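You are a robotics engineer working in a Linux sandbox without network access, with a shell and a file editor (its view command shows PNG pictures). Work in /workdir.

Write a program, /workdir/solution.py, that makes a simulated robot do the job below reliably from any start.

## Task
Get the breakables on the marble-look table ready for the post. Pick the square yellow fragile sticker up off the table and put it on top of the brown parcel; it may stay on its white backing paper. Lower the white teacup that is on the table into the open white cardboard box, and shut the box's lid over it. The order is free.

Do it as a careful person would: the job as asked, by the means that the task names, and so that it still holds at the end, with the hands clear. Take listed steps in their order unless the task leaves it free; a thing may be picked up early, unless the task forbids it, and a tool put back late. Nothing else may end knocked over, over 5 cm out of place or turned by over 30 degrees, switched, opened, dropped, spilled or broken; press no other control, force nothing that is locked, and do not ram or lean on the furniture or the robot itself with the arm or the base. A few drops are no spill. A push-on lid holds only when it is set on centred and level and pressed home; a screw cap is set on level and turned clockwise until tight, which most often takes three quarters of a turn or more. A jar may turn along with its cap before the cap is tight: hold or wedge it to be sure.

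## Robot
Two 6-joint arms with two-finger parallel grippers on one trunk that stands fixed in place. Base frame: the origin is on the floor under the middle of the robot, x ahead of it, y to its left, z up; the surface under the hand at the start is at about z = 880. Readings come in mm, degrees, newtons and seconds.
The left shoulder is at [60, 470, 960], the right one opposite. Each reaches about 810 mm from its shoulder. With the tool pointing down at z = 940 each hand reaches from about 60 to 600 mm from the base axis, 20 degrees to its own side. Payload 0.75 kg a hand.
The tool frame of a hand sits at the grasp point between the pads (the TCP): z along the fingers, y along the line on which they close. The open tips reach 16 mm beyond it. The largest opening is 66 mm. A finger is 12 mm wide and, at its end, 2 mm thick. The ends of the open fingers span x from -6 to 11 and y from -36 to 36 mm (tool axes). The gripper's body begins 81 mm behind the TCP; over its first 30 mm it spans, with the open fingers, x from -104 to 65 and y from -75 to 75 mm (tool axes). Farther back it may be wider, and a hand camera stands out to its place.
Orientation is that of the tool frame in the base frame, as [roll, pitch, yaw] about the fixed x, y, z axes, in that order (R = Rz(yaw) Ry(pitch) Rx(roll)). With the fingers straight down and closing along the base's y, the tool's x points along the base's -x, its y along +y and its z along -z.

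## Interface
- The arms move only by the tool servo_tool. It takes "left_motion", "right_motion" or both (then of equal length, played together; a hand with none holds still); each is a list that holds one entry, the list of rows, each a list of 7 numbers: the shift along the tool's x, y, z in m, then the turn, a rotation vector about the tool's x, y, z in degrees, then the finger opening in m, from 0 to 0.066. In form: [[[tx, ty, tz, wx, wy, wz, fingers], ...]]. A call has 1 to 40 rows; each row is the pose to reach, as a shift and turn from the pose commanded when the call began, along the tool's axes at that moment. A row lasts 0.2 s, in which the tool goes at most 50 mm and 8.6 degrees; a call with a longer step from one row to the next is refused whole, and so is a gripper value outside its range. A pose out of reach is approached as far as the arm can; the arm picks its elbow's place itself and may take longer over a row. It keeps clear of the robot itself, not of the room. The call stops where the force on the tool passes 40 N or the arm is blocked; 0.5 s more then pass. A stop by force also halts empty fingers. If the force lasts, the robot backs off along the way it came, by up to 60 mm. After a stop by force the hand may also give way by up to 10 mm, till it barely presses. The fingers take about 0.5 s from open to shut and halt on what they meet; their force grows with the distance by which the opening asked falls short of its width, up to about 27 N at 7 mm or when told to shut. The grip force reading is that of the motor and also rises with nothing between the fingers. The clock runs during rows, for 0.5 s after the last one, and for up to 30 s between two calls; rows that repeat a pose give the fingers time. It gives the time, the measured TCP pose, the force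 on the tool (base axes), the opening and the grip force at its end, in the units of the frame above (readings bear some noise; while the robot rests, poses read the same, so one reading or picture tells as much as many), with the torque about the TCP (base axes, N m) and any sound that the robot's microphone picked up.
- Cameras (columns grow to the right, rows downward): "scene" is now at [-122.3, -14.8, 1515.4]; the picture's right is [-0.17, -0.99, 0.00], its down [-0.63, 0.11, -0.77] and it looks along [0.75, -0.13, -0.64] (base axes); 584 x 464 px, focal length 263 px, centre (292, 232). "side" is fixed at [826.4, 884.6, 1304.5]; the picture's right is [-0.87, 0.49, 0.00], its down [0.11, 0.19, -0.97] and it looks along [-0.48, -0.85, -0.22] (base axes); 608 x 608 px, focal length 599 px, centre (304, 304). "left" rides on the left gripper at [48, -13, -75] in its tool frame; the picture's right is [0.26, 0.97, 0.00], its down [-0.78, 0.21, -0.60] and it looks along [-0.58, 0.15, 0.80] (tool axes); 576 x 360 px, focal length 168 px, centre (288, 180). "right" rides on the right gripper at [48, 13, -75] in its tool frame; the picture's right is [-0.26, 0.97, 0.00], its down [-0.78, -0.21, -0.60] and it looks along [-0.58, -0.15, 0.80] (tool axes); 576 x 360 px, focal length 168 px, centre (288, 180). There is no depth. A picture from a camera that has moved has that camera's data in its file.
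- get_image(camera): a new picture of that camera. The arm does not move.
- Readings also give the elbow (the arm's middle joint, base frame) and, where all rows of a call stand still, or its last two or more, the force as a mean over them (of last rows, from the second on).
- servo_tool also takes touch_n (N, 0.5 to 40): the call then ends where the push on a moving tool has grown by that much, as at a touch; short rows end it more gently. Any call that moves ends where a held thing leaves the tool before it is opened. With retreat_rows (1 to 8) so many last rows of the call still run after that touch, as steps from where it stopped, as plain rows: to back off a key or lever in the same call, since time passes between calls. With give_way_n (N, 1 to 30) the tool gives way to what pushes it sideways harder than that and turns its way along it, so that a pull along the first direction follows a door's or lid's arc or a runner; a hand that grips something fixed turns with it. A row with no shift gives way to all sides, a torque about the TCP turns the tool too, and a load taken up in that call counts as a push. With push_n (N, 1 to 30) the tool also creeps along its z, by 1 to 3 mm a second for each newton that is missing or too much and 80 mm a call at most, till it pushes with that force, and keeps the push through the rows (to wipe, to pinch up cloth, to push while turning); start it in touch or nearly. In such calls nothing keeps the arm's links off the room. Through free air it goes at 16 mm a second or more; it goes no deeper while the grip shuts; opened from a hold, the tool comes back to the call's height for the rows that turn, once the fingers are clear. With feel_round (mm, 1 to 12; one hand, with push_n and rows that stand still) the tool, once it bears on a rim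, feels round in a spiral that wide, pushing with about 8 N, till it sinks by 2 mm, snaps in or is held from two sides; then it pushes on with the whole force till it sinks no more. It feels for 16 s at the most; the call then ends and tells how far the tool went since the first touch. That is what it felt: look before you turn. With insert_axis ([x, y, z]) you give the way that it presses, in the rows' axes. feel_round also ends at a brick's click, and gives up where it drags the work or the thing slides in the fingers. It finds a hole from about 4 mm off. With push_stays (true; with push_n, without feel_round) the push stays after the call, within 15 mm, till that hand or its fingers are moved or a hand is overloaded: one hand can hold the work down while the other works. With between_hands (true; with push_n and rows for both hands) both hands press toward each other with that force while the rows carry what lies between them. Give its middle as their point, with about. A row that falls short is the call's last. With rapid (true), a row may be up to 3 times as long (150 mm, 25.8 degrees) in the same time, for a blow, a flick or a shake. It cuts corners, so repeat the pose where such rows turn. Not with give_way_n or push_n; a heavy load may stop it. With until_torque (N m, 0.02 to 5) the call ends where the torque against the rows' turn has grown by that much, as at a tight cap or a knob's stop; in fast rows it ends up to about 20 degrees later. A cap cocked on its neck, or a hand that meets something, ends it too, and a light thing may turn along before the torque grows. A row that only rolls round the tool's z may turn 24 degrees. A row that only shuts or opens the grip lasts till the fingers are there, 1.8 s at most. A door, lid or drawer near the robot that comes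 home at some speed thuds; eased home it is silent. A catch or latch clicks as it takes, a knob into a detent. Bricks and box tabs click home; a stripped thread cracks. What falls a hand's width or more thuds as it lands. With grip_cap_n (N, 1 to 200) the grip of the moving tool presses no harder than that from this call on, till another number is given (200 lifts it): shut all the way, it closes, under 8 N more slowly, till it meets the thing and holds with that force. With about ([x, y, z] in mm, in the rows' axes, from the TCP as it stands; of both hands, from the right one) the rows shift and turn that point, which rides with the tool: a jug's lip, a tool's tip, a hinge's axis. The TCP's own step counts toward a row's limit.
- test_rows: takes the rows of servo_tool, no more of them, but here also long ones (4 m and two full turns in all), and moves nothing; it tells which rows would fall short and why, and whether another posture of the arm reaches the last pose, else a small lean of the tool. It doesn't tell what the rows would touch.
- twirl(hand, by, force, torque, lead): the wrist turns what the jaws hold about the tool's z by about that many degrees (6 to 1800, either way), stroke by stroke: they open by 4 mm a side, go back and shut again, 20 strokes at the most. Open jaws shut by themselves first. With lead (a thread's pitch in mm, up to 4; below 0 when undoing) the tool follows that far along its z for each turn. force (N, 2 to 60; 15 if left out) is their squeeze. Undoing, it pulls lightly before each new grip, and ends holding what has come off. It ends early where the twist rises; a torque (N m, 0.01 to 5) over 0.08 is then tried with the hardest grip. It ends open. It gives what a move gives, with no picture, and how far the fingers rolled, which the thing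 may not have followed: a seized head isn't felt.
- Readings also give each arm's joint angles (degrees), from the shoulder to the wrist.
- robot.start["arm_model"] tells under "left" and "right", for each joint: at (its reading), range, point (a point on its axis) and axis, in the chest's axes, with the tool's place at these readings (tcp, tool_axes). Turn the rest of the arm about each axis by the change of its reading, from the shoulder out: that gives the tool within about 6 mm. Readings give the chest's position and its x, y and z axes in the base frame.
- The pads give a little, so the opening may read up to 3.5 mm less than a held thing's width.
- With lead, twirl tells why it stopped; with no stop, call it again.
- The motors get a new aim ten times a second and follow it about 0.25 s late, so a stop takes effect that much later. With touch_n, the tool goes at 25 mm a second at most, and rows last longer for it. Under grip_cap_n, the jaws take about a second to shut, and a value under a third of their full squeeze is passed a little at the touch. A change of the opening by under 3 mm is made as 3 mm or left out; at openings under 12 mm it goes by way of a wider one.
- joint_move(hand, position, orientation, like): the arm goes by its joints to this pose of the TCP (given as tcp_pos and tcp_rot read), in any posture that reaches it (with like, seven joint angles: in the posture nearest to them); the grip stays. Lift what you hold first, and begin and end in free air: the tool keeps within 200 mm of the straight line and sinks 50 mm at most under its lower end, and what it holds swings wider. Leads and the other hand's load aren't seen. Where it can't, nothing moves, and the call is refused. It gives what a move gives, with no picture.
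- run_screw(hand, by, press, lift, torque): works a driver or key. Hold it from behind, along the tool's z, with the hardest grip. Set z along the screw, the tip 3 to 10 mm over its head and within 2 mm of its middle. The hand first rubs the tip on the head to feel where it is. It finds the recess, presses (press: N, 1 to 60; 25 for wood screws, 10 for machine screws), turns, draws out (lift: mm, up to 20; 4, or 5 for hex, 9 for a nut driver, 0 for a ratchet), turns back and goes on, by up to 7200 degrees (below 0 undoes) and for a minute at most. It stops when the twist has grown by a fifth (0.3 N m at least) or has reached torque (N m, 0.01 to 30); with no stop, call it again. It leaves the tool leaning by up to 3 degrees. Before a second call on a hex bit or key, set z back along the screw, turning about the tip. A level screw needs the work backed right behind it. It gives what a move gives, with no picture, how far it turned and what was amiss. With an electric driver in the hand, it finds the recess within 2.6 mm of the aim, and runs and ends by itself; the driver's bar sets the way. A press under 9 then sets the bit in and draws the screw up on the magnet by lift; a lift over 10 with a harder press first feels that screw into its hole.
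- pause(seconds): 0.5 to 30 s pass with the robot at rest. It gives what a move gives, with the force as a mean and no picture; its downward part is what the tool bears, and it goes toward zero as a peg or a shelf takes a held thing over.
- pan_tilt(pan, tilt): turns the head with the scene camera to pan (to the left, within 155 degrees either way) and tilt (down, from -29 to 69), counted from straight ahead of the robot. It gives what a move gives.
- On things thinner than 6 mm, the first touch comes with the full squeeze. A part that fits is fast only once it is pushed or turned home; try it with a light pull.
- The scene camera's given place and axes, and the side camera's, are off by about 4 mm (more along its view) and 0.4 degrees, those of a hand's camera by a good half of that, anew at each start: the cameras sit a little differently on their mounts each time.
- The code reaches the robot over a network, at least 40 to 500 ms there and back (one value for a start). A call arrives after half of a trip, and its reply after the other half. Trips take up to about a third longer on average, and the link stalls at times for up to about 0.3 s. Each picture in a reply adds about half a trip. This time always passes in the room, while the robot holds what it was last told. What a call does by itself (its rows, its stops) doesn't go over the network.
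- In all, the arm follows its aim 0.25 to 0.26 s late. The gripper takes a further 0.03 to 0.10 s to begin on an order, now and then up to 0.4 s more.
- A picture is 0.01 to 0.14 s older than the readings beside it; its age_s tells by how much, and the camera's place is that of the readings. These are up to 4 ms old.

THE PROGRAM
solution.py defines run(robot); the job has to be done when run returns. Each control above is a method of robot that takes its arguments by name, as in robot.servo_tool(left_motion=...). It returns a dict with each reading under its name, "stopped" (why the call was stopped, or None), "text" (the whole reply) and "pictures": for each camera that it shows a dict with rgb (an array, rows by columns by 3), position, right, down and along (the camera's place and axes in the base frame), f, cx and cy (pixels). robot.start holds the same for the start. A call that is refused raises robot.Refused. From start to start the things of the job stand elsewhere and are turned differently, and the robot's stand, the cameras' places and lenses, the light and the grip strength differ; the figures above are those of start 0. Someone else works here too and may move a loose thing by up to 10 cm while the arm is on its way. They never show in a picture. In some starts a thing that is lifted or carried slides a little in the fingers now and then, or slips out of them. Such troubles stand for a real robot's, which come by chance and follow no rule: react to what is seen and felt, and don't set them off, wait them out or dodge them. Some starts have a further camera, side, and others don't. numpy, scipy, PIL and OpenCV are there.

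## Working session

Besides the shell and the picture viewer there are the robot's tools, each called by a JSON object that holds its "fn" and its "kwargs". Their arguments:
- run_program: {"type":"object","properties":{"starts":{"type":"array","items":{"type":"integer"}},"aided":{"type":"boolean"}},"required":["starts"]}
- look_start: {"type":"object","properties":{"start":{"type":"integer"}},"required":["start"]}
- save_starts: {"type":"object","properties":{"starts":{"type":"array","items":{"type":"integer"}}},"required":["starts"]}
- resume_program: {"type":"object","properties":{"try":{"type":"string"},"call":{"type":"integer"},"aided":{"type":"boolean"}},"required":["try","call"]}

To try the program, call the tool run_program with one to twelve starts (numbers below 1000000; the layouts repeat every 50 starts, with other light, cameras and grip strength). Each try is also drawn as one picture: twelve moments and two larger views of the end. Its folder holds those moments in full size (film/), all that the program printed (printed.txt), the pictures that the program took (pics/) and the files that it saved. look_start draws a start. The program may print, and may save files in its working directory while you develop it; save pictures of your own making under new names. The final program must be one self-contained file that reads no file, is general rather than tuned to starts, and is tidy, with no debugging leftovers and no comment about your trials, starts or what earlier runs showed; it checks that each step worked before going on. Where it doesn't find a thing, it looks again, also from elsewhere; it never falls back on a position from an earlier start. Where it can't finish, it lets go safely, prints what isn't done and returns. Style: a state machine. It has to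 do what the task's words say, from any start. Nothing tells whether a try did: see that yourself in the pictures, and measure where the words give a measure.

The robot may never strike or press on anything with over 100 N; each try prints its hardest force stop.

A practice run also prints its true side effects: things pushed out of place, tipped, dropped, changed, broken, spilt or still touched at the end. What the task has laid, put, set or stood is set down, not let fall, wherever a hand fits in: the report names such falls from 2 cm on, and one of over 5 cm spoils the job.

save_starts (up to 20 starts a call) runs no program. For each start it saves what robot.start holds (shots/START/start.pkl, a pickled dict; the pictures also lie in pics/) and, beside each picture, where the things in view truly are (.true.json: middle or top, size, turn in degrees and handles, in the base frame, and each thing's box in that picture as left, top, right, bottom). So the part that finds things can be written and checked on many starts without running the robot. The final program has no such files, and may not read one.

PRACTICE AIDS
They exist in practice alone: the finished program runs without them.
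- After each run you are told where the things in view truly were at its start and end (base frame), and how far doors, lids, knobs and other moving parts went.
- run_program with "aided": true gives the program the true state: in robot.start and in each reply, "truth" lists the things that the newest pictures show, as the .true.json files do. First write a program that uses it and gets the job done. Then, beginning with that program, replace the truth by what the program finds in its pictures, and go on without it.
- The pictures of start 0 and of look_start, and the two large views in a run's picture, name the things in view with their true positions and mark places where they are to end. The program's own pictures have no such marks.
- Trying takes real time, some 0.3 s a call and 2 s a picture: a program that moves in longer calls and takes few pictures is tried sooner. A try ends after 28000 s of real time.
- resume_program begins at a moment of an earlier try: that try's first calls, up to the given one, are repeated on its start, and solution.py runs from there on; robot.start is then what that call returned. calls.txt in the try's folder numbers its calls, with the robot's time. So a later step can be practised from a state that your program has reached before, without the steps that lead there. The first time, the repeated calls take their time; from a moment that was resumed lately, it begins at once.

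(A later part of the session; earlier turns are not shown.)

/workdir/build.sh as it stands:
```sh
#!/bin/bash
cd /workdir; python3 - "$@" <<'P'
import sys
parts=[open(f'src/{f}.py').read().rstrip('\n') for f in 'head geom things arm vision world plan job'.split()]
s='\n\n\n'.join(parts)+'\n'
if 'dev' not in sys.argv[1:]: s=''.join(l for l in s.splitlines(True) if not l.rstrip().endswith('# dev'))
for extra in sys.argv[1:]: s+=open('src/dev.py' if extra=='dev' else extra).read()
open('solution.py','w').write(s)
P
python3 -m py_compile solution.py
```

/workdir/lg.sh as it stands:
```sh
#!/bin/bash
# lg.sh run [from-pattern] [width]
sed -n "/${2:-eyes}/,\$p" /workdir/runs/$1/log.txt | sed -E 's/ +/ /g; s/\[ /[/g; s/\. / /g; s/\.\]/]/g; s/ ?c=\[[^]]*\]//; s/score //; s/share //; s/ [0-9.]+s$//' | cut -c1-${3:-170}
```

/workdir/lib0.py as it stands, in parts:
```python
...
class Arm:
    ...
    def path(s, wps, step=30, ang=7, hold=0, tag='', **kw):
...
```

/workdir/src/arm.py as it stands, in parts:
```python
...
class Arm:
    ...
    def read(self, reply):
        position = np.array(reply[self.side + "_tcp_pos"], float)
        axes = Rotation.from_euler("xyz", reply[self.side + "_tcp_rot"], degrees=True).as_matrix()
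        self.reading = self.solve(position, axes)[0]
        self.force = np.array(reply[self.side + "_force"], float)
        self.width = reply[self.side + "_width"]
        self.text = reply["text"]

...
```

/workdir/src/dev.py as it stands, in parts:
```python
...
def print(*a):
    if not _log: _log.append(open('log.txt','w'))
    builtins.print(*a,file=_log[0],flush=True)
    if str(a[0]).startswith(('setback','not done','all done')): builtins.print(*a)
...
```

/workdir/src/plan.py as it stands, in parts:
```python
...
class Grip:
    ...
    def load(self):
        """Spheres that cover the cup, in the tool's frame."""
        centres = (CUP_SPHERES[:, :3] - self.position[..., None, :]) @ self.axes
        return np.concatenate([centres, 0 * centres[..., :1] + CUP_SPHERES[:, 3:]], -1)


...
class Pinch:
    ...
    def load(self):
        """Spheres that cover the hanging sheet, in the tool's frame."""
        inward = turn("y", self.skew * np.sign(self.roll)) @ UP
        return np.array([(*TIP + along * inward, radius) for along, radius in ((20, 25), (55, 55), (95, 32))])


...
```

{"fn": "run_program", "kwargs": {"starts": [304,323,324,326,329,331,333,335,336,337,338,339], "aided": true}}

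```text
start 304: the program ran to its end; ended at 502 s after 264 calls; force stops 0; side effects: teacup was dropped, not set down; picture: runs/033_start304/film.png
truly, at the start (base frame, mm): fragile sticker middle [550.0, 20.0, 883.0], its own corners [[598.0, 71.0, 884.0], [500.0, 66.0, 895.0], [502.0, -32.0, 884.0], [601.0, -27.0, 893.0]], 100% lying open; small parcel middle [389.0, 98.0, 927.0], turned -159.0 degrees; teacup middle [307.0, -373.0, 911.0], turned 170.0 degrees; white mailer box top [542.0, -324.0, 882.0], turned 134.0 degrees; white mailer box lid middle [482.0, -382.0, 1033.0], turned to 105.0 degrees (shut 0.0, open 115.0); mailer box middle [542.0, -324.0, 917.0], turned 134.0 degrees
truly, at the end (base frame, mm): fragile sticker middle [395.0, 107.0, 977.0], its own corners [[424.0, 171.0, 979.0], [337.0, 134.0, 993.0], [366.0, 43.0, 979.0], [458.0, 79.0, 987.0]], 100% lying open; small parcel middle [390.0, 97.0, 927.0], turned -159.0 degrees; teacup middle [107.0, -665.0, 29.0], turned 115.0 degrees; white mailer box top [542.0, -324.0, 882.0], turned 134.0 degrees; white mailer box lid middle [482.0, -382.0, 1033.0], turned to 105.0 degrees (shut 0.0, open 115.0); mailer box middle [542.0, -324.0, 917.0], turned 134.0 degrees; white backing paper middle [395.0, 107.0, 977.0], its own corners [[425.0, 173.0, 980.0], [335.0, 135.0, 994.0], [364.0, 40.0, 979.0], [460.0, 78.0, 988.0]], 100% lying open
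truly, parts that move: white mailer box lid turns from 0 (shut) to 115 (open) degrees: 105 at the start, 105 to 105 on the way, 105 at the end
setback: the right arm met something on its way
setback: the cup is not seen well enough
setback: the cup is not seen well enough
setback: the cup is not seen well enough
setback: the cup is nowhere to be seen
setback: the cup is not seen well enough
not done: the cup in the box, the lid shut

start 323: the program ran to its end; ended at 284 s after 153 calls; force stops 0; side effects: none; picture: runs/033_start323/film.png
truly, at the start (base frame, mm): fragile sticker middle [550.0, -30.0, 883.0], its own corners [[598.0, 21.0, 884.0], [500.0, 16.0, 895.0], [502.0, -82.0, 884.0], [601.0, -77.0, 893.0]], 100% lying open; small parcel middle [427.0, -176.0, 927.0], turned -67.0 degrees; teacup middle [336.0, -489.0, 911.0], turned -2.0 degrees; white mailer box top [529.0, -435.0, 882.0], turned -63.0 degrees; white mailer box lid middle [603.0, -398.0, 1033.0], turned to 105.0 degrees (shut 0.0, open 115.0); mailer box middle [529.0, -435.0, 917.0], turned -63.0 degrees
truly, at the end (base frame, mm): fragile sticker middle [435.0, -171.0, 977.0], its own corners [[452.0, -103.0, 979.0], [372.0, -157.0, 995.0], [417.0, -239.0, 979.0], [501.0, -188.0, 987.0]], 100% lying open; small parcel middle [426.0, -176.0, 927.0], turned -67.0 degrees; white mailer box lid middle [522.0, -442.0, 953.0], turned to -0.0 degrees (shut 0.0, open 115.0); mailer box middle [534.0, -436.0, 917.0], turned -63.0 degrees; white backing paper middle [435.0, -171.0, 978.0], its own corners [[453.0, -100.0, 980.0], [370.0, -157.0, 997.0], [416.0, -242.0, 979.0], [504.0, -188.0, 988.0]], 100% lying open
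truly, parts that move: white mailer box lid turns from 0 (shut) to 115 (open) degrees: 105 at the start, -0 to 105.1 on the way, -0 at the end
all done

start 324: the program ran to its end; ended at 282 s after 137 calls; force stops 1, the hardest at 40 N; side effects: none; picture: runs/033_start324/film.png
truly, at the start (base frame, mm): fragile sticker middle [500.0, 220.0, 883.0], its own corners [[548.0, 271.0, 884.0], [450.0, 266.0, 895.0], [452.0, 169.0, 884.0], [551.0, 173.0, 893.0]], 100% lying open; small parcel middle [324.0, 371.0, 927.0], turned 18.0 degrees; teacup middle [346.0, -175.0, 911.0], turned 87.0 degrees; white mailer box lid middle [366.0, 36.0, 1033.0], turned to 105.0 degrees (shut 0.0, open 115.0); white backing paper middle [500.0, 220.0, 883.0], its own corners [[550.0, 273.0, 885.0], [448.0, 268.0, 895.0], [450.0, 167.0, 885.0], [553.0, 171.0, 894.0]], 100% lying open; mailer box middle [449.0, 39.0, 917.0], turned 92.0 degrees
truly, at the end (base frame, mm): fragile sticker middle [319.0, 374.0, 978.0], its own corners [[352.0, 437.0, 979.0], [266.0, 401.0, 999.0], [286.0, 312.0, 979.0], [380.0, 343.0, 988.0]], 100% lying open; small parcel middle [324.0, 371.0, 927.0], turned 18.0 degrees; white mailer box lid middle [463.0, 40.0, 953.0], turned to -0.0 degrees (shut 0.0, open 115.0); white backing paper middle [319.0, 374.0, 978.0], its own corners [[353.0, 439.0, 979.0], [265.0, 401.0, 1002.0], [285.0, 309.0, 979.0], [383.0, 341.0, 989.0]], 100% lying open
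truly, parts that move: white mailer box lid turns from 0 (shut) to 115 (open) degrees: 105 at the start, -0 to 105 on the way, -0 at the end
all done

start 326: the program ran to its end; ended at 244 s after 131 calls; force stops 0; side effects: none; picture: runs/033_start326/film.png
truly, at the start (base frame, mm): fragile sticker middle [500.0, 70.0, 883.0], its own corners [[548.0, 121.0, 884.0], [450.0, 116.0, 895.0], [452.0, 19.0, 884.0], [551.0, 23.0, 893.0]], 100% lying open; small parcel middle [360.0, 236.0, 927.0], turned -10.0 degrees; teacup middle [349.0, -146.0, 911.0], turned 85.0 degrees; white mailer box lid middle [429.0, -141.0, 1033.0], turned to 105.0 degrees (shut 0.0, open 115.0); mailer box middle [503.0, -178.0, 917.0], turned 63.0 degrees
truly, at the end (base frame, mm): fragile sticker middle [358.0, 238.0, 977.0], its own corners [[416.0, 278.0, 979.0], [322.0, 290.0, 996.0], [300.0, 199.0, 978.0], [397.0, 181.0, 987.0]], 100% lying open; small parcel middle [362.0, 235.0, 927.0], turned -10.0 degrees; white mailer box lid middle [512.0, -186.0, 953.0], turned to -0.0 degrees (shut 0.0, open 115.0); white backing paper middle [358.0, 238.0, 978.0], its own corners [[419.0, 279.0, 979.0], [321.0, 291.0, 998.0], [298.0, 197.0, 979.0], [399.0, 179.0, 988.0]], 100% lying open
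truly, parts that move: white mailer box lid turns from 0 (shut) to 115 (open) degrees: 105 at the start, -0 to 105 on the way, -0 at the end
all done

start 329: the program ran to its end; ended at 208 s after 119 calls; force stops 0; side effects: none; picture: runs/033_start329/film.png
truly, at the start (base frame, mm): fragile sticker middle [500.0, 220.0, 883.0], its own corners [[548.0, 271.0, 884.0], [450.0, 266.0, 895.0], [452.0, 169.0, 884.0], [551.0, 173.0, 893.0]], 100% lying open; small parcel middle [299.0, 170.0, 927.0], turned 81.0 degrees; teacup middle [246.0, -120.0, 911.0], turned 177.0 degrees; white mailer box lid middle [357.0, -8.0, 1033.0], turned to 105.0 degrees (shut 0.0, open 115.0); mailer box middle [439.0, -22.0, 917.0], turned 80.0 degrees; white backing paper middle [500.0, 220.0, 883.0], its own corners [[550.0, 273.0, 885.0], [448.0, 268.0, 895.0], [450.0, 167.0, 885.0], [553.0, 171.0, 894.0]], 100% lying open
truly, at the end (base frame, mm): fragile sticker middle [297.0, 158.0, 977.0], its own corners [[358.0, 194.0, 980.0], [262.0, 213.0, 992.0], [237.0, 122.0, 979.0], [334.0, 99.0, 987.0]], 100% lying open; small parcel middle [301.0, 167.0, 927.0], turned 81.0 degrees; white mailer box lid middle [454.0, -22.0, 953.0], turned to -0.0 degrees (shut 0.0, open 115.0); white backing paper middle [297.0, 158.0, 977.0], its own corners [[360.0, 196.0, 980.0], [261.0, 214.0, 994.0], [235.0, 120.0, 979.0], [335.0, 97.0, 988.0]], 100% lying open
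truly, parts that move: white mailer box lid turns from 0 (shut) to 115 (open) degrees: 105 at the start, -0 to 105.1 on the way, -0 at the end
all done

start 331: the program ran to its end; ended at 211 s after 121 calls; force stops 0; side effects: none; picture: runs/033_start331/film.png
truly, at the start (base frame, mm): fragile sticker middle [500.0, -30.0, 883.0], its own corners [[548.0, 21.0, 884.0], [450.0, 16.0, 895.0], [452.0, -81.0, 884.0], [551.0, -77.0, 893.0]], 100% lying open; small parcel middle [298.0, -55.0, 927.0], turned 80.0 degrees; teacup middle [331.0, -485.0, 911.0], turned -94.0 degrees; white mailer box lid middle [515.0, -374.0, 1033.0], turned to 105.0 degrees (shut 0.0, open 115.0); mailer box middle [533.0, -455.0, 917.0], turned 12.0 degrees
truly, at the end (base frame, mm): fragile sticker middle [301.0, -53.0, 977.0], its own corners [[357.0, -12.0, 984.0], [259.0, -4.0, 992.0], [244.0, -95.0, 980.0], [342.0, -109.0, 984.0]], 100% lying open; small parcel middle [298.0, -55.0, 927.0], turned 80.0 degrees; white mailer box top [532.0, -455.0, 882.0], turned 12.0 degrees; white mailer box lid middle [535.0, -468.0, 953.0], turned to -0.0 degrees (shut 0.0, open 115.0); mailer box middle [532.0, -455.0, 917.0], turned 12.0 degrees
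truly, parts that move: white mailer box lid turns from 0 (shut) to 115 (open) degrees: 105 at the start, 0 to 105 on the way, -0 at the end
all done

start 333: the program ran to its end; ended at 259 s after 131 calls; force stops 0; side effects: none; picture: runs/033_start333/film.png
truly, at the start (base frame, mm): fragile sticker middle [500.0, 20.0, 883.0], its own corners [[548.0, 71.0, 884.0], [450.0, 66.0, 895.0], [452.0, -31.0, 884.0], [551.0, -27.0, 893.0]], 100% lying open; small parcel middle [317.0, 100.0, 927.0], turned 63.0 degrees; teacup middle [269.0, -393.0, 911.0], turned -114.0 degrees; white mailer box lid middle [385.0, -168.0, 1033.0], turned to 105.0 degrees (shut 0.0, open 115.0); mailer box middle [456.0, -211.0, 917.0], turned 59.0 degrees
truly, at the end (base frame, mm): fragile sticker middle [318.0, 104.0, 978.0], its own corners [[385.0, 125.0, 978.0], [299.0, 161.0, 1000.0], [250.0, 84.0, 978.0], [338.0, 39.0, 987.0]], 100% lying open; small parcel middle [317.0, 101.0, 927.0], turned 62.0 degrees; white mailer box lid middle [469.0, -217.0, 953.0], turned to -0.0 degrees (shut 0.0, open 115.0); white backing paper middle [318.0, 104.0, 978.0], its own corners [[387.0, 126.0, 979.0], [298.0, 163.0, 1003.0], [248.0, 83.0, 979.0], [339.0, 36.0, 988.0]], 100% lying open; mailer box middle [458.0, -210.0, 917.0], turned 59.0 degrees
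truly, parts that move: white mailer box lid turns from 0 (shut) to 115 (open) degrees: 105 at the start, -0 to 105 on the way, -0 at the end
all done

start 335: the program ran to its end; ended at 235 s after 131 calls; force stops 0; side effects: none; picture: runs/033_start335/film.png
truly, at the start (base frame, mm): fragile sticker middle [500.0, 20.0, 883.0], its own corners [[548.0, 71.0, 884.0], [450.0, 66.0, 895.0], [452.0, -31.0, 884.0], [551.0, -27.0, 893.0]], 100% lying open; small parcel middle [292.0, -76.0, 927.0], turned 150.0 degrees; teacup middle [370.0, -437.0, 911.0], turned -138.0 degrees; white mailer box top [551.0, -264.0, 882.0], turned -21.0 degrees; white mailer box lid middle [581.0, -187.0, 1033.0], turned to 105.0 degrees (shut 0.0, open 115.0); mailer box middle [551.0, -264.0, 917.0], turned -21.0 degrees
truly, at the end (base frame, mm): fragile sticker middle [286.0, -79.0, 982.0], its own corners [[354.0, -86.0, 998.0], [287.0, -14.0, 993.0], [217.0, -71.0, 974.0], [278.0, -147.0, 992.0]], 100% lying open; small parcel middle [293.0, -77.0, 927.0], turned 149.0 degrees; white mailer box lid middle [548.0, -277.0, 953.0], turned to -0.0 degrees (shut 0.0, open 115.0); white backing paper middle [286.0, -79.0, 982.0], its own corners [[357.0, -87.0, 999.0], [287.0, -12.0, 995.0], [214.0, -71.0, 974.0], [278.0, -150.0, 993.0]], 100% lying open
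truly, parts that move: white mailer box lid turns from 0 (shut) to 115 (open) degrees: 105 at the start, -0 to 105 on the way, -0 at the end
all done

start 336: the program ran to its end; ended at 221 s after 131 calls; force stops 0; side effects: none; picture: runs/033_start336/film.png
truly, at the start (base frame, mm): fragile sticker middle [500.0, -30.0, 883.0], its own corners [[548.0, 21.0, 884.0], [450.0, 16.0, 895.0], [452.0, -81.0, 884.0], [551.0, -77.0, 893.0]], 100% lying open; small parcel middle [325.0, 136.0, 927.0], turned 34.0 degrees; teacup middle [301.0, -404.0, 911.0], turned -126.0 degrees; white mailer box top [512.0, -370.0, 882.0], turned -135.0 degrees; white mailer box lid middle [571.0, -429.0, 1033.0], turned to 105.0 degrees (shut 0.0, open 115.0); mailer box middle [512.0, -370.0, 917.0], turned -135.0 degrees
truly, at the end (base frame, mm): fragile sticker middle [325.0, 145.0, 978.0], its own corners [[395.0, 132.0, 978.0], [336.0, 204.0, 999.0], [256.0, 158.0, 978.0], [313.0, 77.0, 987.0]], 100% lying open; small parcel middle [325.0, 136.0, 927.0], turned 34.0 degrees; white mailer box lid middle [502.0, -360.0, 953.0], turned to -0.0 degrees (shut 0.0, open 115.0); mailer box middle [512.0, -370.0, 917.0], turned -135.0 degrees; white backing paper middle [325.0, 145.0, 978.0], its own corners [[397.0, 132.0, 979.0], [336.0, 206.0, 1002.0], [254.0, 159.0, 979.0], [313.0, 75.0, 988.0]], 100% lying open
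truly, parts that move: white mailer box lid turns from 0 (shut) to 115 (open) degrees: 105 at the start, -0 to 105 on the way, -0 at the end
all done

start 337: the program ran to its end; ended at 221 s after 122 calls; force stops 0; side effects: none; picture: runs/033_start337/film.png
truly, at the start (base frame, mm): fragile sticker middle [500.0, -30.0, 883.0], its own corners [[548.0, 21.0, 884.0], [450.0, 16.0, 895.0], [452.0, -81.0, 884.0], [551.0, -77.0, 893.0]], 100% lying open; small parcel middle [289.0, -94.0, 927.0], turned 10.0 degrees; teacup middle [281.0, -375.0, 911.0], turned 167.0 degrees; white mailer box top [508.0, -251.0, 882.0], turned -112.0 degrees; white mailer box lid middle [585.0, -282.0, 1033.0], turned to 105.0 degrees (shut 0.0, open 115.0); mailer box middle [508.0, -251.0, 917.0], turned -112.0 degrees
truly, at the end (base frame, mm): fragile sticker middle [294.0, -103.0, 977.0], its own corners [[362.0, -116.0, 984.0], [302.0, -38.0, 992.0], [225.0, -89.0, 979.0], [282.0, -171.0, 984.0]], 100% lying open; small parcel middle [289.0, -94.0, 927.0], turned 10.0 degrees; white mailer box lid middle [497.0, -244.0, 953.0], turned to -0.0 degrees (shut 0.0, open 115.0); white backing paper middle [294.0, -103.0, 977.0], its own corners [[365.0, -117.0, 985.0], [302.0, -36.0, 994.0], [222.0, -89.0, 980.0], [281.0, -173.0, 985.0]], 100% lying open; mailer box middle [510.0, -249.0, 917.0], turned -112.0 degrees
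truly, parts that move: white mailer box lid turns from 0 (shut) to 115 (open) degrees: 105 at the start, 0 to 105 on the way, -0 at the end
all done

start 338: the program ran to its end; ended at 301 s after 149 calls; force stops 0; side effects: none; picture: runs/033_start338/film.png
truly, at the start (base frame, mm): fragile sticker middle [500.0, 120.0, 883.0], its own corners [[548.0, 171.0, 884.0], [450.0, 166.0, 895.0], [452.0, 69.0, 884.0], [551.0, 73.0, 893.0]], 100% lying open; small parcel middle [288.0, 170.0, 927.0], turned -177.0 degrees; teacup middle [274.0, -122.0, 911.0], turned 43.0 degrees; white mailer box top [597.0, -186.0, 882.0], turned -47.0 degrees; white mailer box lid middle [657.0, -129.0, 1033.0], turned to 105.0 degrees (shut 0.0, open 115.0)
truly, at the end (base frame, mm): fragile sticker middle [284.0, 160.0, 977.0], its own corners [[337.0, 207.0, 981.0], [239.0, 207.0, 991.0], [232.0, 114.0, 979.0], [331.0, 109.0, 985.0]], 100% lying open; small parcel middle [290.0, 168.0, 927.0], turned -177.0 degrees; white mailer box lid middle [588.0, -195.0, 953.0], turned to -0.0 degrees (shut 0.0, open 115.0); white backing paper middle [284.0, 160.0, 977.0], its own corners [[339.0, 209.0, 982.0], [237.0, 208.0, 993.0], [230.0, 112.0, 979.0], [332.0, 107.0, 986.0]], 100% lying open
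truly, parts that move: white mailer box lid turns from 0 (shut) to 115 (open) degrees: 105 at the start, 0 to 105 on the way, -0 at the end
all done

start 339: the program ran to its end; ended at 246 s after 117 calls; force stops 0; side effects: none; picture: runs/033_start339/film.png
truly, at the start (base frame, mm): fragile sticker middle [550.0, 70.0, 883.0], its own corners [[598.0, 121.0, 884.0], [500.0, 116.0, 895.0], [502.0, 18.0, 884.0], [601.0, 23.0, 893.0]], 100% lying open; small parcel middle [337.0, 55.0, 927.0], turned 61.0 degrees; teacup middle [323.0, -370.0, 911.0], turned -71.0 degrees; white mailer box lid middle [477.0, -319.0, 1033.0], turned to 105.0 degrees (shut 0.0, open 115.0); mailer box middle [559.0, -305.0, 917.0], turned 100.0 degrees
truly, at the end (base frame, mm): fragile sticker middle [328.0, 48.0, 977.0], its own corners [[395.0, 71.0, 980.0], [305.0, 111.0, 990.0], [261.0, 26.0, 979.0], [350.0, -17.0, 987.0]], 100% lying open; small parcel middle [337.0, 55.0, 927.0], turned 61.0 degrees; white mailer box lid middle [573.0, -303.0, 953.0], turned to -0.0 degrees (shut 0.0, open 115.0); mailer box middle [559.0, -305.0, 917.0], turned 100.0 degrees
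truly, parts that move: white mailer box lid turns from 0 (shut) to 115 (open) degrees: 105 at the start, -0 to 105 on the way, -0 at the end
all done
```

```bash
cd /workdir && ./lg.sh 033_start304 "state: take_cup" 175 | grep -v "scene tape\|scene parcel\|scene stick\|scene box\|right tape\|right parcel\|right stick" | head -60; cat sim0.txt | cut -c1-200 | head -40
```

```text
state: take_cup
descent [61.5 7.6 -0.4 10.3 0.6 146.7 12.4]
 [r t: 51.0] n=31 p=[297 -404.1 997.2] q=[20 -14 116 -5 71 59] F=[10.4 5.1 4.8] w=30.1 
 sight right cup [317.9 -374 170 ] 0.87 0.81 err [-1.9 1.2 0 ] chg [0.1 0.1 0.1 0.1 0 0.1]
 sight right box [541 -323.4 134.1] 0.81 0.38 err [-1 0.7 0.3] chg [0.1 -0.1 0.2 0 -0.2 -0.1]
 [r t: 52.8] n=4 p=[295.2 -408 972.5] q=[18 -13 120 -5 66 59] F=[0.5 1 7.8] w=30.1 
 sight right cup [317.7 -374.2 170 ] 0.91 0.74 err [-2.1 1.1 0 ] chg [0 0.1 0 0.1 0 0 ]
 sight right box NONE [541.9 -324 133.8]
 [r t: 53.9] n=1 p=[295.4 -407.6 965.4] q=[18 -12 121 -5 65 59] F=[1 1.3 7.8] w=30.1 
 [r t: 55.1] n=3 p=[294.1 -408 953.1] q=[19 -12 123 -5 62 60] F=[1.9 -0.1 8.1] w=30.1 
 [r t: 56.3] n=3 p=[295.1 -407.8 944.6] q=[19 -11 124 -5 60 60] F=[0.8 -0.8 7 ] w=30.1 
 [r t: 57.5] n=3 p=[294.9 -408.3 936 ] q=[19 -10 125 -6 58 60] F=[1.7 0.6 8.2] w=30.1 
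 [r t: 58.6] n=3 p=[295.1 -407.8 932.8] q=[18 -9 125 -5 58 59] F=[-1.8 -0.1 5.6] w=30.1 
 [r t: 60.2] n=4 p=[296 -407.2 932.9] q=[19 -9 125 -6 58 60] F=[0.5 -1.8 8.6] w=2.9 
 [r t: 62.2] n=7 p=[292.4 -409.8 958.6] q=[18 -12 122 -5 64 60] F=[0.2 1.7 -12.2] w=2.2 
 TRUTH y=167 t=6 | c=[542,-324,917] y=134 t=0 | lid 105.0
state: carry_cup
 [r t: 64.9] n=49 p=[304.6 -407.3 1095.1] q=[18 -12 96 -5 91 59] F=[1.8 1.5 2.7] w=0.0 ['heard: thud', 'stopped in row 7 (right hand): the held thing left the tool; the comman
setback: the right arm met something on its way
state: recover
 [r t: 65.7] n=1 p=[304.6 -407.7 1095.3] q=[19 -12 96 -6 91 59] F=[-3 -2.5 -5.9] w=0.0 
the cup has slipped out of the fingers
 [r t: 67.3] n=4 p=[304.6 -407.7 1095.5] q=[19 -12 96 -6 91 59] F=[-0.5 -0.6 -2.2] w=16.0 
 [r t: 68.6] n=4 p=[305.1 -407.6 1127.5] q=[19 -11 89 -6 97 60] F=[-8.9 -3.9 -11.1] w=16.0 
state: survey
 [r t: 71.2] n=10 p=[279.9 -471.2 1199.7] q=[-0 -9 72 -0 117 1] F=[-9.5 1.9 -14.3] w=65.8 
 sight scene cup NONE [112.5 -676.8 115 ]
state: choose
state: find_box
 sight scene cup NONE [112.5 -676.8 115 ]
 sight scene cup NONE [112.5 -676.8 115 ]
 sight scene cup NONE [112.5 -676.8 115 ]
 sight scene cup NONE [112.5 -676.8 115 ]
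 [r t: 85.8] n=31 p=[446.7 -366.2 1229.4] q=[15 -1 68 -0 73 160] F=[-10.2 -5.3 -9.8] w=65.8 
 sight right box [540.4 -324.6 133.2] 0.79 0.91 err [-1.5 -0.6 -0.5] chg [0.1 0.1 -0.6 1.1 0.3 -1.3]
 sight right cup NONE [112.5 -676.8 115 ]
 [r t: 89.2] n=12 p=[317.2 -163.7 1229.1] q=[50 -1 68 -0 73 160] F=[8.2 7.8 10.3] w=65.8 
 sight right box NONE [541.9 -324 133.8]
 sight right cup* [431.6 49.7 0 ] 0.61 0.32 err [319.1 726.5 0 ] chg [0.1 0 0 1.1 0 -0.1]
 [r t: 92.7] n=11 p=[452.5 -325 1216.8] q=[21 23 33 -1 109 93] F=[-18.6 -7 -21.1] w=65.8 
 sight right box [540.4 -322.7 133.2] 0.87 1.00 err [-1.5 1.3 -0.6] chg [-0 0.1 -0.1 1.9 -0.1 -1.2]
 sight scene cup NONE [112.5 -676.8 115 ]
state: find_handle
 [r t: 97.5] n=18 p=[450.9 -31.1 1012.8] q=[35 53 34 43 84 129] F=[2.9 0.2 5.1] w=65.8 
 sight right cup NONE [112.5 -676.8 115 ]
 sight scene cup NONE [112.5 -676.8 115 ]
 [r t: 103.3] n=23 p=[391.2 -25.4 1052.6] q=[53 32 57 1 63 58] F=[15.4 18.9 6.7] w=65.8 
 sight right cup NONE [112.5 -676.8 115 ]
 sight scene cup NONE [112.5 -676.8 115 ]
 [r t: 108.5] n=20 p=[373.2 19.8 1085.1] q=[64 43 33 -19 80 -22] F=[-11.1 -24 -13.7] w=65.8 
 sight right cup NONE [112.5 -676.8 115 ]
 sight scene cup NONE [112.5 -676.8 115 ]
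 [r t: 114.4] n=24 p=[453.9 -7.8 1029.9] q=[36 62 16 43 91 -133] F=[-25.2 -18.8 -9.6] w=65.8 
 sight right cup NONE [112.5 -676.8 115 ]
 sight scene cup NONE [112.5 -676.8 115 ]
 [r t: 120.1] n=22 p=[328.6 18.9 1049.3] q=[72 30 66 -39 56 -89] F=[6.5 19.6 3.8] w=65.8 
 sight right cup NONE [112.5 -676.8 115 ]
 sight scene cup NONE [112.5 -676.8 115 ]
setback: the cup is not seen well enough
state: recover
10 p[425 153 -43] b[ 425 -169 -60] c[ 349 -458 -90] s[550 -30 137] {} {} {'push_lid': 3} all done
31 p[300 53 63] b[ 550 -128 -66] c[ 339 -364 173] s[500 70 137] {} {'carry_sticker': -5} {'push_lid': 4} all done
32 p[320 127 13] b[ 535 -116 -51] c[ 354 -240 -37] s[500 120 137] {} {} {'push_lid': 3} all done
34 p[428 374 -48] b[ 481 -169 -65] c[ 312 -171 -70] s[500 220 137] {} {} {'push_lid': 4} all done
38 p[306 -33 37] b[ 495 -336 -43] c[ 347 -209  -9] s[500 -30 137] {} {'carry_sticker': 1} {} all done
43 p[402 -34 -14] b[ 536 -467 -173] c[ 448 -283 -111] s[550 70 137] {} {'carry_sticker': 0} {} all done
47 p[293 159 -79] b[ 587 -166 -24] c[ 284 -234 145] s[500 120 137] {} {} {'push_lid': 4} all done
55 p[305 41 -90] b[ 463 -180 -62] c[ 314 -289  6] s[500 20 137] {} {} {'push_lid': 4} all done
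71 p[356 147 -64] b[438 -78 161] c[ 365 -256  53] s[550 170 137] {} {'carry_sticker': -3} {} all done
73 p[315 185 45] b[ 628 -260  9] c[ 397 -364 -164] s[500 170 137] {} {'carry_sticker': -16} {} all done
```

```bash
cd /workdir; cat src/only_sticker.py; for r in 032_start312 032_start322 033_start335 030_start135 030_start133 027_start108 032_start303 033_start336 033_start333; do echo $r $(grep -h "^pinch\|^laying" runs/$r/log.txt | tail -2 | sed -E 's/array//g; s/[()]//g; s/ +/ /g' | cut -c1-60); ./lg.sh $r "state: lay_sticker" 200 | grep "^touch" | cut -c1-11 | tr '\n' ' '; echo; done
```

```text
_D['watch']=('fragile sticker','small parcel')
_ji2=Job.__init__
def _jinit2(self,robot):
    _ji2(self,robot); self.done|={self.CUP,self.LID}
Job.__init__=_jinit2
Job.MOST_SETBACKS=2; Job.MOST_STATES=18
032_start312 pinch left 0, 30, 90, 45, 0 None laying [394.5 321. 206.7] 0, 30, 90, 45, 0 26.73360382107518
touch -1.00 touch 2.778 
032_start322 pinch left 0, -30, -90, 45, 0 None laying [335.7 -33.7 470. ] 0, -30, -90, 45, 12 21.0976149202
touch 3.625 touch 7.563 
033_start335 pinch left 0, -30, -90, 45, 0 None laying [290.5 -75.5 449.2] 0, -30, -90, 45, 12 19.5096963125
touch 3.991 touch 4.908 
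030_start135 pinch left 0, -30, -90, 45, 0 None laying [293. -71.2 448. ] 0, -30, -90, 45, 12 20.60456128127
touch 4.723 touch 7.672 
030_start133 pinch left 0, 0, -90, 45, 0 None laying [322.7 102.9 107.3] 0, 0, -90, 45, 0 26.0934474159159
touch 3.700 touch 3.900 
027_start108 pinch left 0, -30, -90, 45, 0 None laying [296.8 151.1 134.2] 0, -30, -90, 45, 0 26.02836272929
touch 3.051 touch 4.638 
032_start303 pinch left 0, 0, -90, 45, 0 None laying [392.7 205.2 410.6] 0, 0, -90, 45, 0 25.1026589738380
touch 2.521 touch 6.669 
033_start336 pinch left 0, 0, -90, 45, 0 None laying [327.4 131.3 78.8] 0, 0, -90, 45, 0 26.42124987070603
touch 2.674 touch 5.467 
033_start333 pinch left 0, 0, -90, 45, 0 None laying [320. 100.2 107.6] 0, 0, -90, 45, 0 26.11470442417945
touch 3.196 touch 4.655 
```

```bash
cd /workdir && cat > t33.py <<'E'
import glob,re,sys,json,os
import numpy as np
for f in sorted(glob.glob('runs/02[4-9]_*')+glob.glob('runs/0[3-9]*')):
    if sys.argv[1:] and not any(os.path.basename(f).startswith(a) for a in sys.argv[1:]): continue
    if not os.path.exists(f+'/log.txt'): continue
    L=open(f+'/log.txt').read().split('\n')
    lay=[l for l in L if l.startswith('laying')]
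    tr=[l for l in L if 'TRUTH' in l and 'o=[[' in l]
    if not lay: continue
    m=re.findall(r'array\((-?\d+)\)',lay[-1])
    js=sorted(glob.glob(f+'/pics/*.true.json'))
    c=None
    for j in js[::-1]:
        T=json.load(open(j)); T=T if isinstance(T,list) else T.get('things',T)
        s=[t for t in T if t['name']=='fragile sticker']
        if s: c=np.array(s[0]['own_corners'])[:,2]; break
    print(os.path.basename(f),m,c)
E
ls runs/033_start335/pics | tail -3; python3 t33.py 033 | head -3
```

```text
148_left.png
149_scene.json
149_scene.png
033_start304 ['0', '15', '90', '45', '0'] None
033_start323 ['0', '0', '-90', '45', '0'] None
033_start324 ['0', '0', '-90', '45', '0'] None
```

```bash
cd /workdir && python3 t33.py 030 032 033 027| sed "s/[]',[]//g; s/None//; s/_start/:/" | awk '{printf "%s(%s,%s,b%s) ",$1,$3,$4,$6}'; echo; cat sim0.txt | cut -c1-200 | tail -n +11 | head -30
```

```text
027:107(30,90,b0) 027:108(-30,-90,b0) 027:110(-30,-90,b0) 027:113(0,-90,b0) 027:117(-15,90,b-24) 027:118(-15,-90,b0) 027:119(-30,-90,b0) 027:121(-15,-90,b0) 027:125(-30,-90,b0) 027:126(-15,-90,b0) 027:127(-15,-90,b0) 027:128(0,-90,b0) 030:113(0,-90,b0) 030:117(-15,-90,b0) 030:127(-15,-90,b0) 030:129(-15,-90,b0) 030:130(-15,-90,b0) 030:132(-30,-90,b0) 030:133(0,-90,b0) 030:134(-30,-90,b0) 030:135(-30,-90,b12) 030:136(0,-90,b0) 030:137(-30,-90,b24) 030:139(-15,-90,b0) 032:303(0,-90,b0) 032:304(0,-90,b0) 032:305(0,-90,b0) 032:306(0,-90,b24) 032:309(0,90,b0) 032:311(-15,-90,b0) 032:312(30,90,b0) 032:314(-30,90,b0) 032:315(0,-90,b0) 032:316(-30,-90,b12) 032:320(-30,-90,b24) 032:322(-30,-90,b12) 033:304(15,90,b0) 033:323(0,-90,b0) 033:324(0,-90,b0) 033:326(0,-90,b0) 033:329(-15,-90,b0) 033:331(-30,-90,b12) 033:333(0,-90,b0) 033:335(-30,-90,b12) 033:336(0,-90,b0) 033:337(-30,-90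,b24) 033:338(-30,-90,b0) 033:339(-15,-90,b0) 
77 p[380 185 -62] b[ 493 -219 -44] c[ 303 -179 -160] s[550 70 137] {} {} {'push_lid': 4} all done
```

```bash
cd /workdir && echo "_D['spy']=True" > src/spy_on.py && ./build.sh dev src/only_sticker.py src/spy_on.py; pgrep -f sim.py | wc -l
```

```text
3
```

{"fn": "run_program", "kwargs": {"starts": [335,322,312,135], "aided": true}}

```text
start 335: the program ran to its end; ended at 90 s after 53 calls; force stops 0; side effects: none; picture: runs/034_start335/film.png
truly, at the start (base frame, mm): fragile sticker middle [500.0, 20.0, 883.0], its own corners [[548.0, 71.0, 884.0], [450.0, 66.0, 895.0], [452.0, -31.0, 884.0], [551.0, -27.0, 893.0]], 100% lying open; small parcel middle [292.0, -76.0, 927.0], turned 150.0 degrees; teacup middle [370.0, -437.0, 911.0], turned -138.0 degrees; white mailer box top [551.0, -264.0, 882.0], turned -21.0 degrees; white mailer box lid middle [581.0, -187.0, 1033.0], turned to 105.0 degrees (shut 0.0, open 115.0); mailer box middle [551.0, -264.0, 917.0], turned -21.0 degrees
truly, at the end (base frame, mm): fragile sticker middle [290.0, -86.0, 977.0], its own corners [[350.0, -50.0, 982.0], [253.0, -31.0, 990.0], [230.0, -123.0, 979.0], [327.0, -145.0, 985.0]], 100% lying open; small parcel middle [293.0, -78.0, 927.0], turned 150.0 degrees; teacup middle [370.0, -437.0, 911.0], turned -138.0 degrees; white mailer box lid middle [581.0, -187.0, 1033.0], turned to 105.0 degrees (shut 0.0, open 115.0); white backing paper middle [290.0, -86.0, 977.0], its own corners [[352.0, -48.0, 983.0], [251.0, -30.0, 992.0], [228.0, -124.0, 979.0], [328.0, -147.0, 986.0]], 100% lying open
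truly, parts that move: white mailer box lid turns from 0 (shut) to 115 (open) degrees: 105 at the start, 105 to 105 on the way, 105 at the end
all done

start 322: the program ran to its end; ended at 75 s after 51 calls; force stops 0; side effects: none; picture: runs/034_start322/film.png
truly, at the start (base frame, mm): fragile sticker middle [500.0, 20.0, 883.0], its own corners [[548.0, 71.0, 884.0], [450.0, 66.0, 895.0], [452.0, -31.0, 884.0], [551.0, -27.0, 893.0]], 100% lying open; small parcel middle [348.0, -39.0, 927.0], turned -11.0 degrees; teacup middle [255.0, -298.0, 911.0], turned 62.0 degrees; white mailer box top [555.0, -244.0, 882.0], turned 1.0 degrees; white mailer box lid middle [554.0, -161.0, 1033.0], turned to 105.0 degrees (shut 0.0, open 115.0); mailer box middle [555.0, -244.0, 917.0], turned 1.0 degrees
truly, at the end (base frame, mm): fragile sticker middle [340.0, -45.0, 977.0], its own corners [[392.0, 3.0, 981.0], [293.0, 2.0, 989.0], [288.0, -93.0, 979.0], [387.0, -95.0, 987.0]], 100% lying open; small parcel middle [349.0, -40.0, 927.0], turned -10.0 degrees; teacup middle [255.0, -298.0, 911.0], turned 62.0 degrees; white mailer box lid middle [554.0, -161.0, 1033.0], turned to 105.0 degrees (shut 0.0, open 115.0)
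truly, parts that move: white mailer box lid turns from 0 (shut) to 115 (open) degrees: 105 at the start, 105 to 105 on the way, 105 at the end
all done

start 312: the program ran to its end; ended at 77 s after 53 calls; force stops 0; side effects: none; picture: runs/034_start312/film.png
truly, at the start (base frame, mm): fragile sticker middle [500.0, 120.0, 883.0], its own corners [[548.0, 171.0, 884.0], [450.0, 166.0, 895.0], [452.0, 69.0, 884.0], [551.0, 73.0, 893.0]], 100% lying open; small parcel middle [392.0, 313.0, 927.0], turned -110.0 degrees; teacup middle [273.0, -261.0, 911.0], turned 75.0 degrees; white mailer box lid middle [443.0, -88.0, 1033.0], turned to 105.0 degrees (shut 0.0, open 115.0)
truly, at the end (base frame, mm): fragile sticker middle [401.0, 322.0, 981.0], its own corners [[372.0, 386.0, 974.0], [340.0, 297.0, 994.0], [430.0, 259.0, 992.0], [464.0, 352.0, 985.0]], 100% lying open; small parcel middle [394.0, 315.0, 927.0], turned -111.0 degrees; teacup middle [273.0, -261.0, 911.0], turned 75.0 degrees; white mailer box lid middle [443.0, -88.0, 1033.0], turned to 105.0 degrees (shut 0.0, open 115.0); white backing paper middle [401.0, 322.0, 982.0], its own corners [[371.0, 389.0, 974.0], [338.0, 297.0, 996.0], [431.0, 257.0, 993.0], [467.0, 353.0, 986.0]], 100% lying open
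truly, parts that move: white mailer box lid turns from 0 (shut) to 115 (open) degrees: 105 at the start, 105 to 105 on the way, 105 at the end
all done

start 135: the program ran to its end; ended at 83 s after 52 calls; force stops 0; side effects: none; picture: runs/034_start135/film.png
truly, at the start (base frame, mm): fragile sticker middle [500.0, 20.0, 883.0], its own corners [[548.0, 71.0, 884.0], [450.0, 66.0, 895.0], [452.0, -31.0, 884.0], [551.0, -27.0, 893.0]], 100% lying open; small parcel middle [292.0, -76.0, 927.0], turned 150.0 degrees; teacup middle [370.0, -437.0, 911.0], turned -138.0 degrees; white mailer box top [551.0, -264.0, 882.0], turned -21.0 degrees; white mailer box lid middle [581.0, -187.0, 1033.0], turned to 105.0 degrees (shut 0.0, open 115.0); mailer box middle [551.0, -264.0, 917.0], turned -21.0 degrees
truly, at the end (base frame, mm): fragile sticker middle [298.0, -77.0, 977.0], its own corners [[360.0, -44.0, 985.0], [264.0, -22.0, 992.0], [236.0, -110.0, 979.0], [331.0, -138.0, 984.0]], 100% lying open; small parcel middle [292.0, -76.0, 927.0], turned 150.0 degrees; teacup middle [370.0, -437.0, 911.0], turned -138.0 degrees; white mailer box lid middle [581.0, -187.0, 1033.0], turned to 105.0 degrees (shut 0.0, open 115.0)
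truly, parts that move: white mailer box lid turns from 0 (shut) to 115 (open) degrees: 105 at the start, 105 to 105 on the way, 105 at the end
all done
```

```bash
cd /workdir && for s in 312 335; do ./lg.sh 034_start$s "state: lay_sticker" 150 | grep -v sight | sed -E 's/ q=\[[^]]*\]//; s/ \| c=.*//; s/n=[0-9]+ //' | head -30; echo; done
```

```text
state: lay_sticker
 TRUTH o=[[378,395,1051],[351,323,1112],[441,282,1107],[471,363,1058]]
 [l t: 53.6] p=[336.6 285.8 996.1] F=[1.4 -2.2 6.5] w=1.2 
 TRUTH o=[[369,385,974],[333,299,989],[421,255,985],[459,346,989]]
 [l t: 55.0] p=[337 283.3 991.7] F=[-0.2 -1 6.1] w=1.2 
 [l t: 56.2] p=[336.2 284.8 985.9] F=[-0.5 -7.7 12.5] w=1.4 
 [l t: 57.5] p=[338 284.8 985.2] F=[-0.7 -6.4 19.5] w=1.4 
touch -0.09081310794647379
 [l t: 59.1] p=[346.7 293.6 1005.1] F=[0.9 -2.1 -8 ] w=37.7 
 TRUTH o=[[369,385,974],[339,298,1005],[429,260,1000],[462,352,984]]
 [l t: 62.7] p=[347.5 298.6 995.6] F=[-7.6 3.5 -1.7] w=37.7 
 TRUTH o=[[369,385,974],[337,294,984],[428,258,994],[461,352,990]]
 [l t: 64.1] p=[346.1 300.1 992.7] F=[4.6 -3.5 16.3] w=37.7 
 [l t: 65.3] p=[346.4 300.3 992.5] F=[4.5 -3.2 23.3] w=37.2 
 [l t: 66.5] p=[346.6 300.4 992.4] F=[3.1 -4.4 31.4] w=37.1 
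touch 4.1404910511923845
 [l t: 69.0] p=[340 292.8 993.7] F=[10.9 -3.6 10.4] w=66.0 
 TRUTH o=[[372,386,974],[338,298,980],[428,258,987],[463,351,990]]
 [l t: 71.0] p=[338.7 290.1 1034.2] F=[1.2 -2.2 -9.7] w=66.0 
 TRUTH o=[[372,386,974],[340,297,994],[430,259,992],[464,352,985]]
state: check_sticker
 [l t: 73.0] p=[401.6 312.2 1090.5] F=[-12.9 5.5 -9.7] w=66.0 
state: choose
 [l t: 76.6] p=[277.5 469.1 1199.2] F=[7.6 -0.9 4.5] w=66.0 
all done

state: lay_sticker
 TRUTH o=[[343,-95,1147],[261,-46,1118],[238,-119,1057],[311,-173,1097]]
 [l t: 59.2] p=[278.4 -16.9 997.8] F=[1.6 -2.3 7.2] w=1.4 
 TRUTH o=[[355,-61,1016],[269,-17,992],[228,-97,979],[311,-144,1007]]
 [l t: 60.7] p=[280.8 -17.1 993.4] F=[1.5 -2.4 7.7] w=1.4 
 [l t: 61.9] p=[281.3 -17.3 991.5] F=[2.8 -2.6 11 ] w=1.4 
 [l t: 63.2] p=[281.9 -17.8 991.2] F=[2.2 -2.4 13.4] w=1.4 
touch 5.840029919682706
 [l t: 65.0] p=[271.8 -28.7 1004.3] F=[-7.4 14.3 -2.1] w=37.8 
 TRUTH o=[[355,-64,1014],[271,-18,987],[225,-99,978],[305,-147,1011]]
 [l t: 68.7] p=[270.9 -34.6 996 ] F=[-3.8 23.2 -6.1] w=37.8 
 TRUTH o=[[348,-52,984],[251,-29,986],[225,-121,982],[321,-145,994]]
 [l t: 70.2] p=[272.3 -35 995.9] F=[4.4 -25.3 8.9] w=37.8 
 [l t: 71.4] p=[273.6 -35.9 995.4] F=[0.6 -15.5 20.3] w=37.1 
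 [l t: 72.7] p=[273.4 -36 995.2] F=[1.9 -14.5 22.4] w=36.7 
 [l t: 74.0] p=[273.5 -36 995 ] F=[1.1 -14.3 25 ] w=36.7 
touch 6.9404465678680936
 [l t: 76.4] p=[277.6 -22.3 996.6] F=[4.5 -23 8 ] w=65.9 
 TRUTH o=[[352,-52,983],[255,-31,985],[230,-123,983],[326,-146,995]]
 [l t: 78.5] p=[276.4 -20.4 1032.2] F=[-6.8 24.7 -9.4] w=65.9 
 TRUTH o=[[350,-50,982],[253,-31,990],[230,-123,979],[327,-145,985]]
state: check_sticker
 [l t: 82.0] p=[276.8 -12 1068.5] F=[8.7 -19.3 7 ] w=65.9 
state: choose
 [l t: 89.6] p=[272.6 469.5 1206.4] F=[9.7 -1.5 10.6] w=65.9 
all done
```

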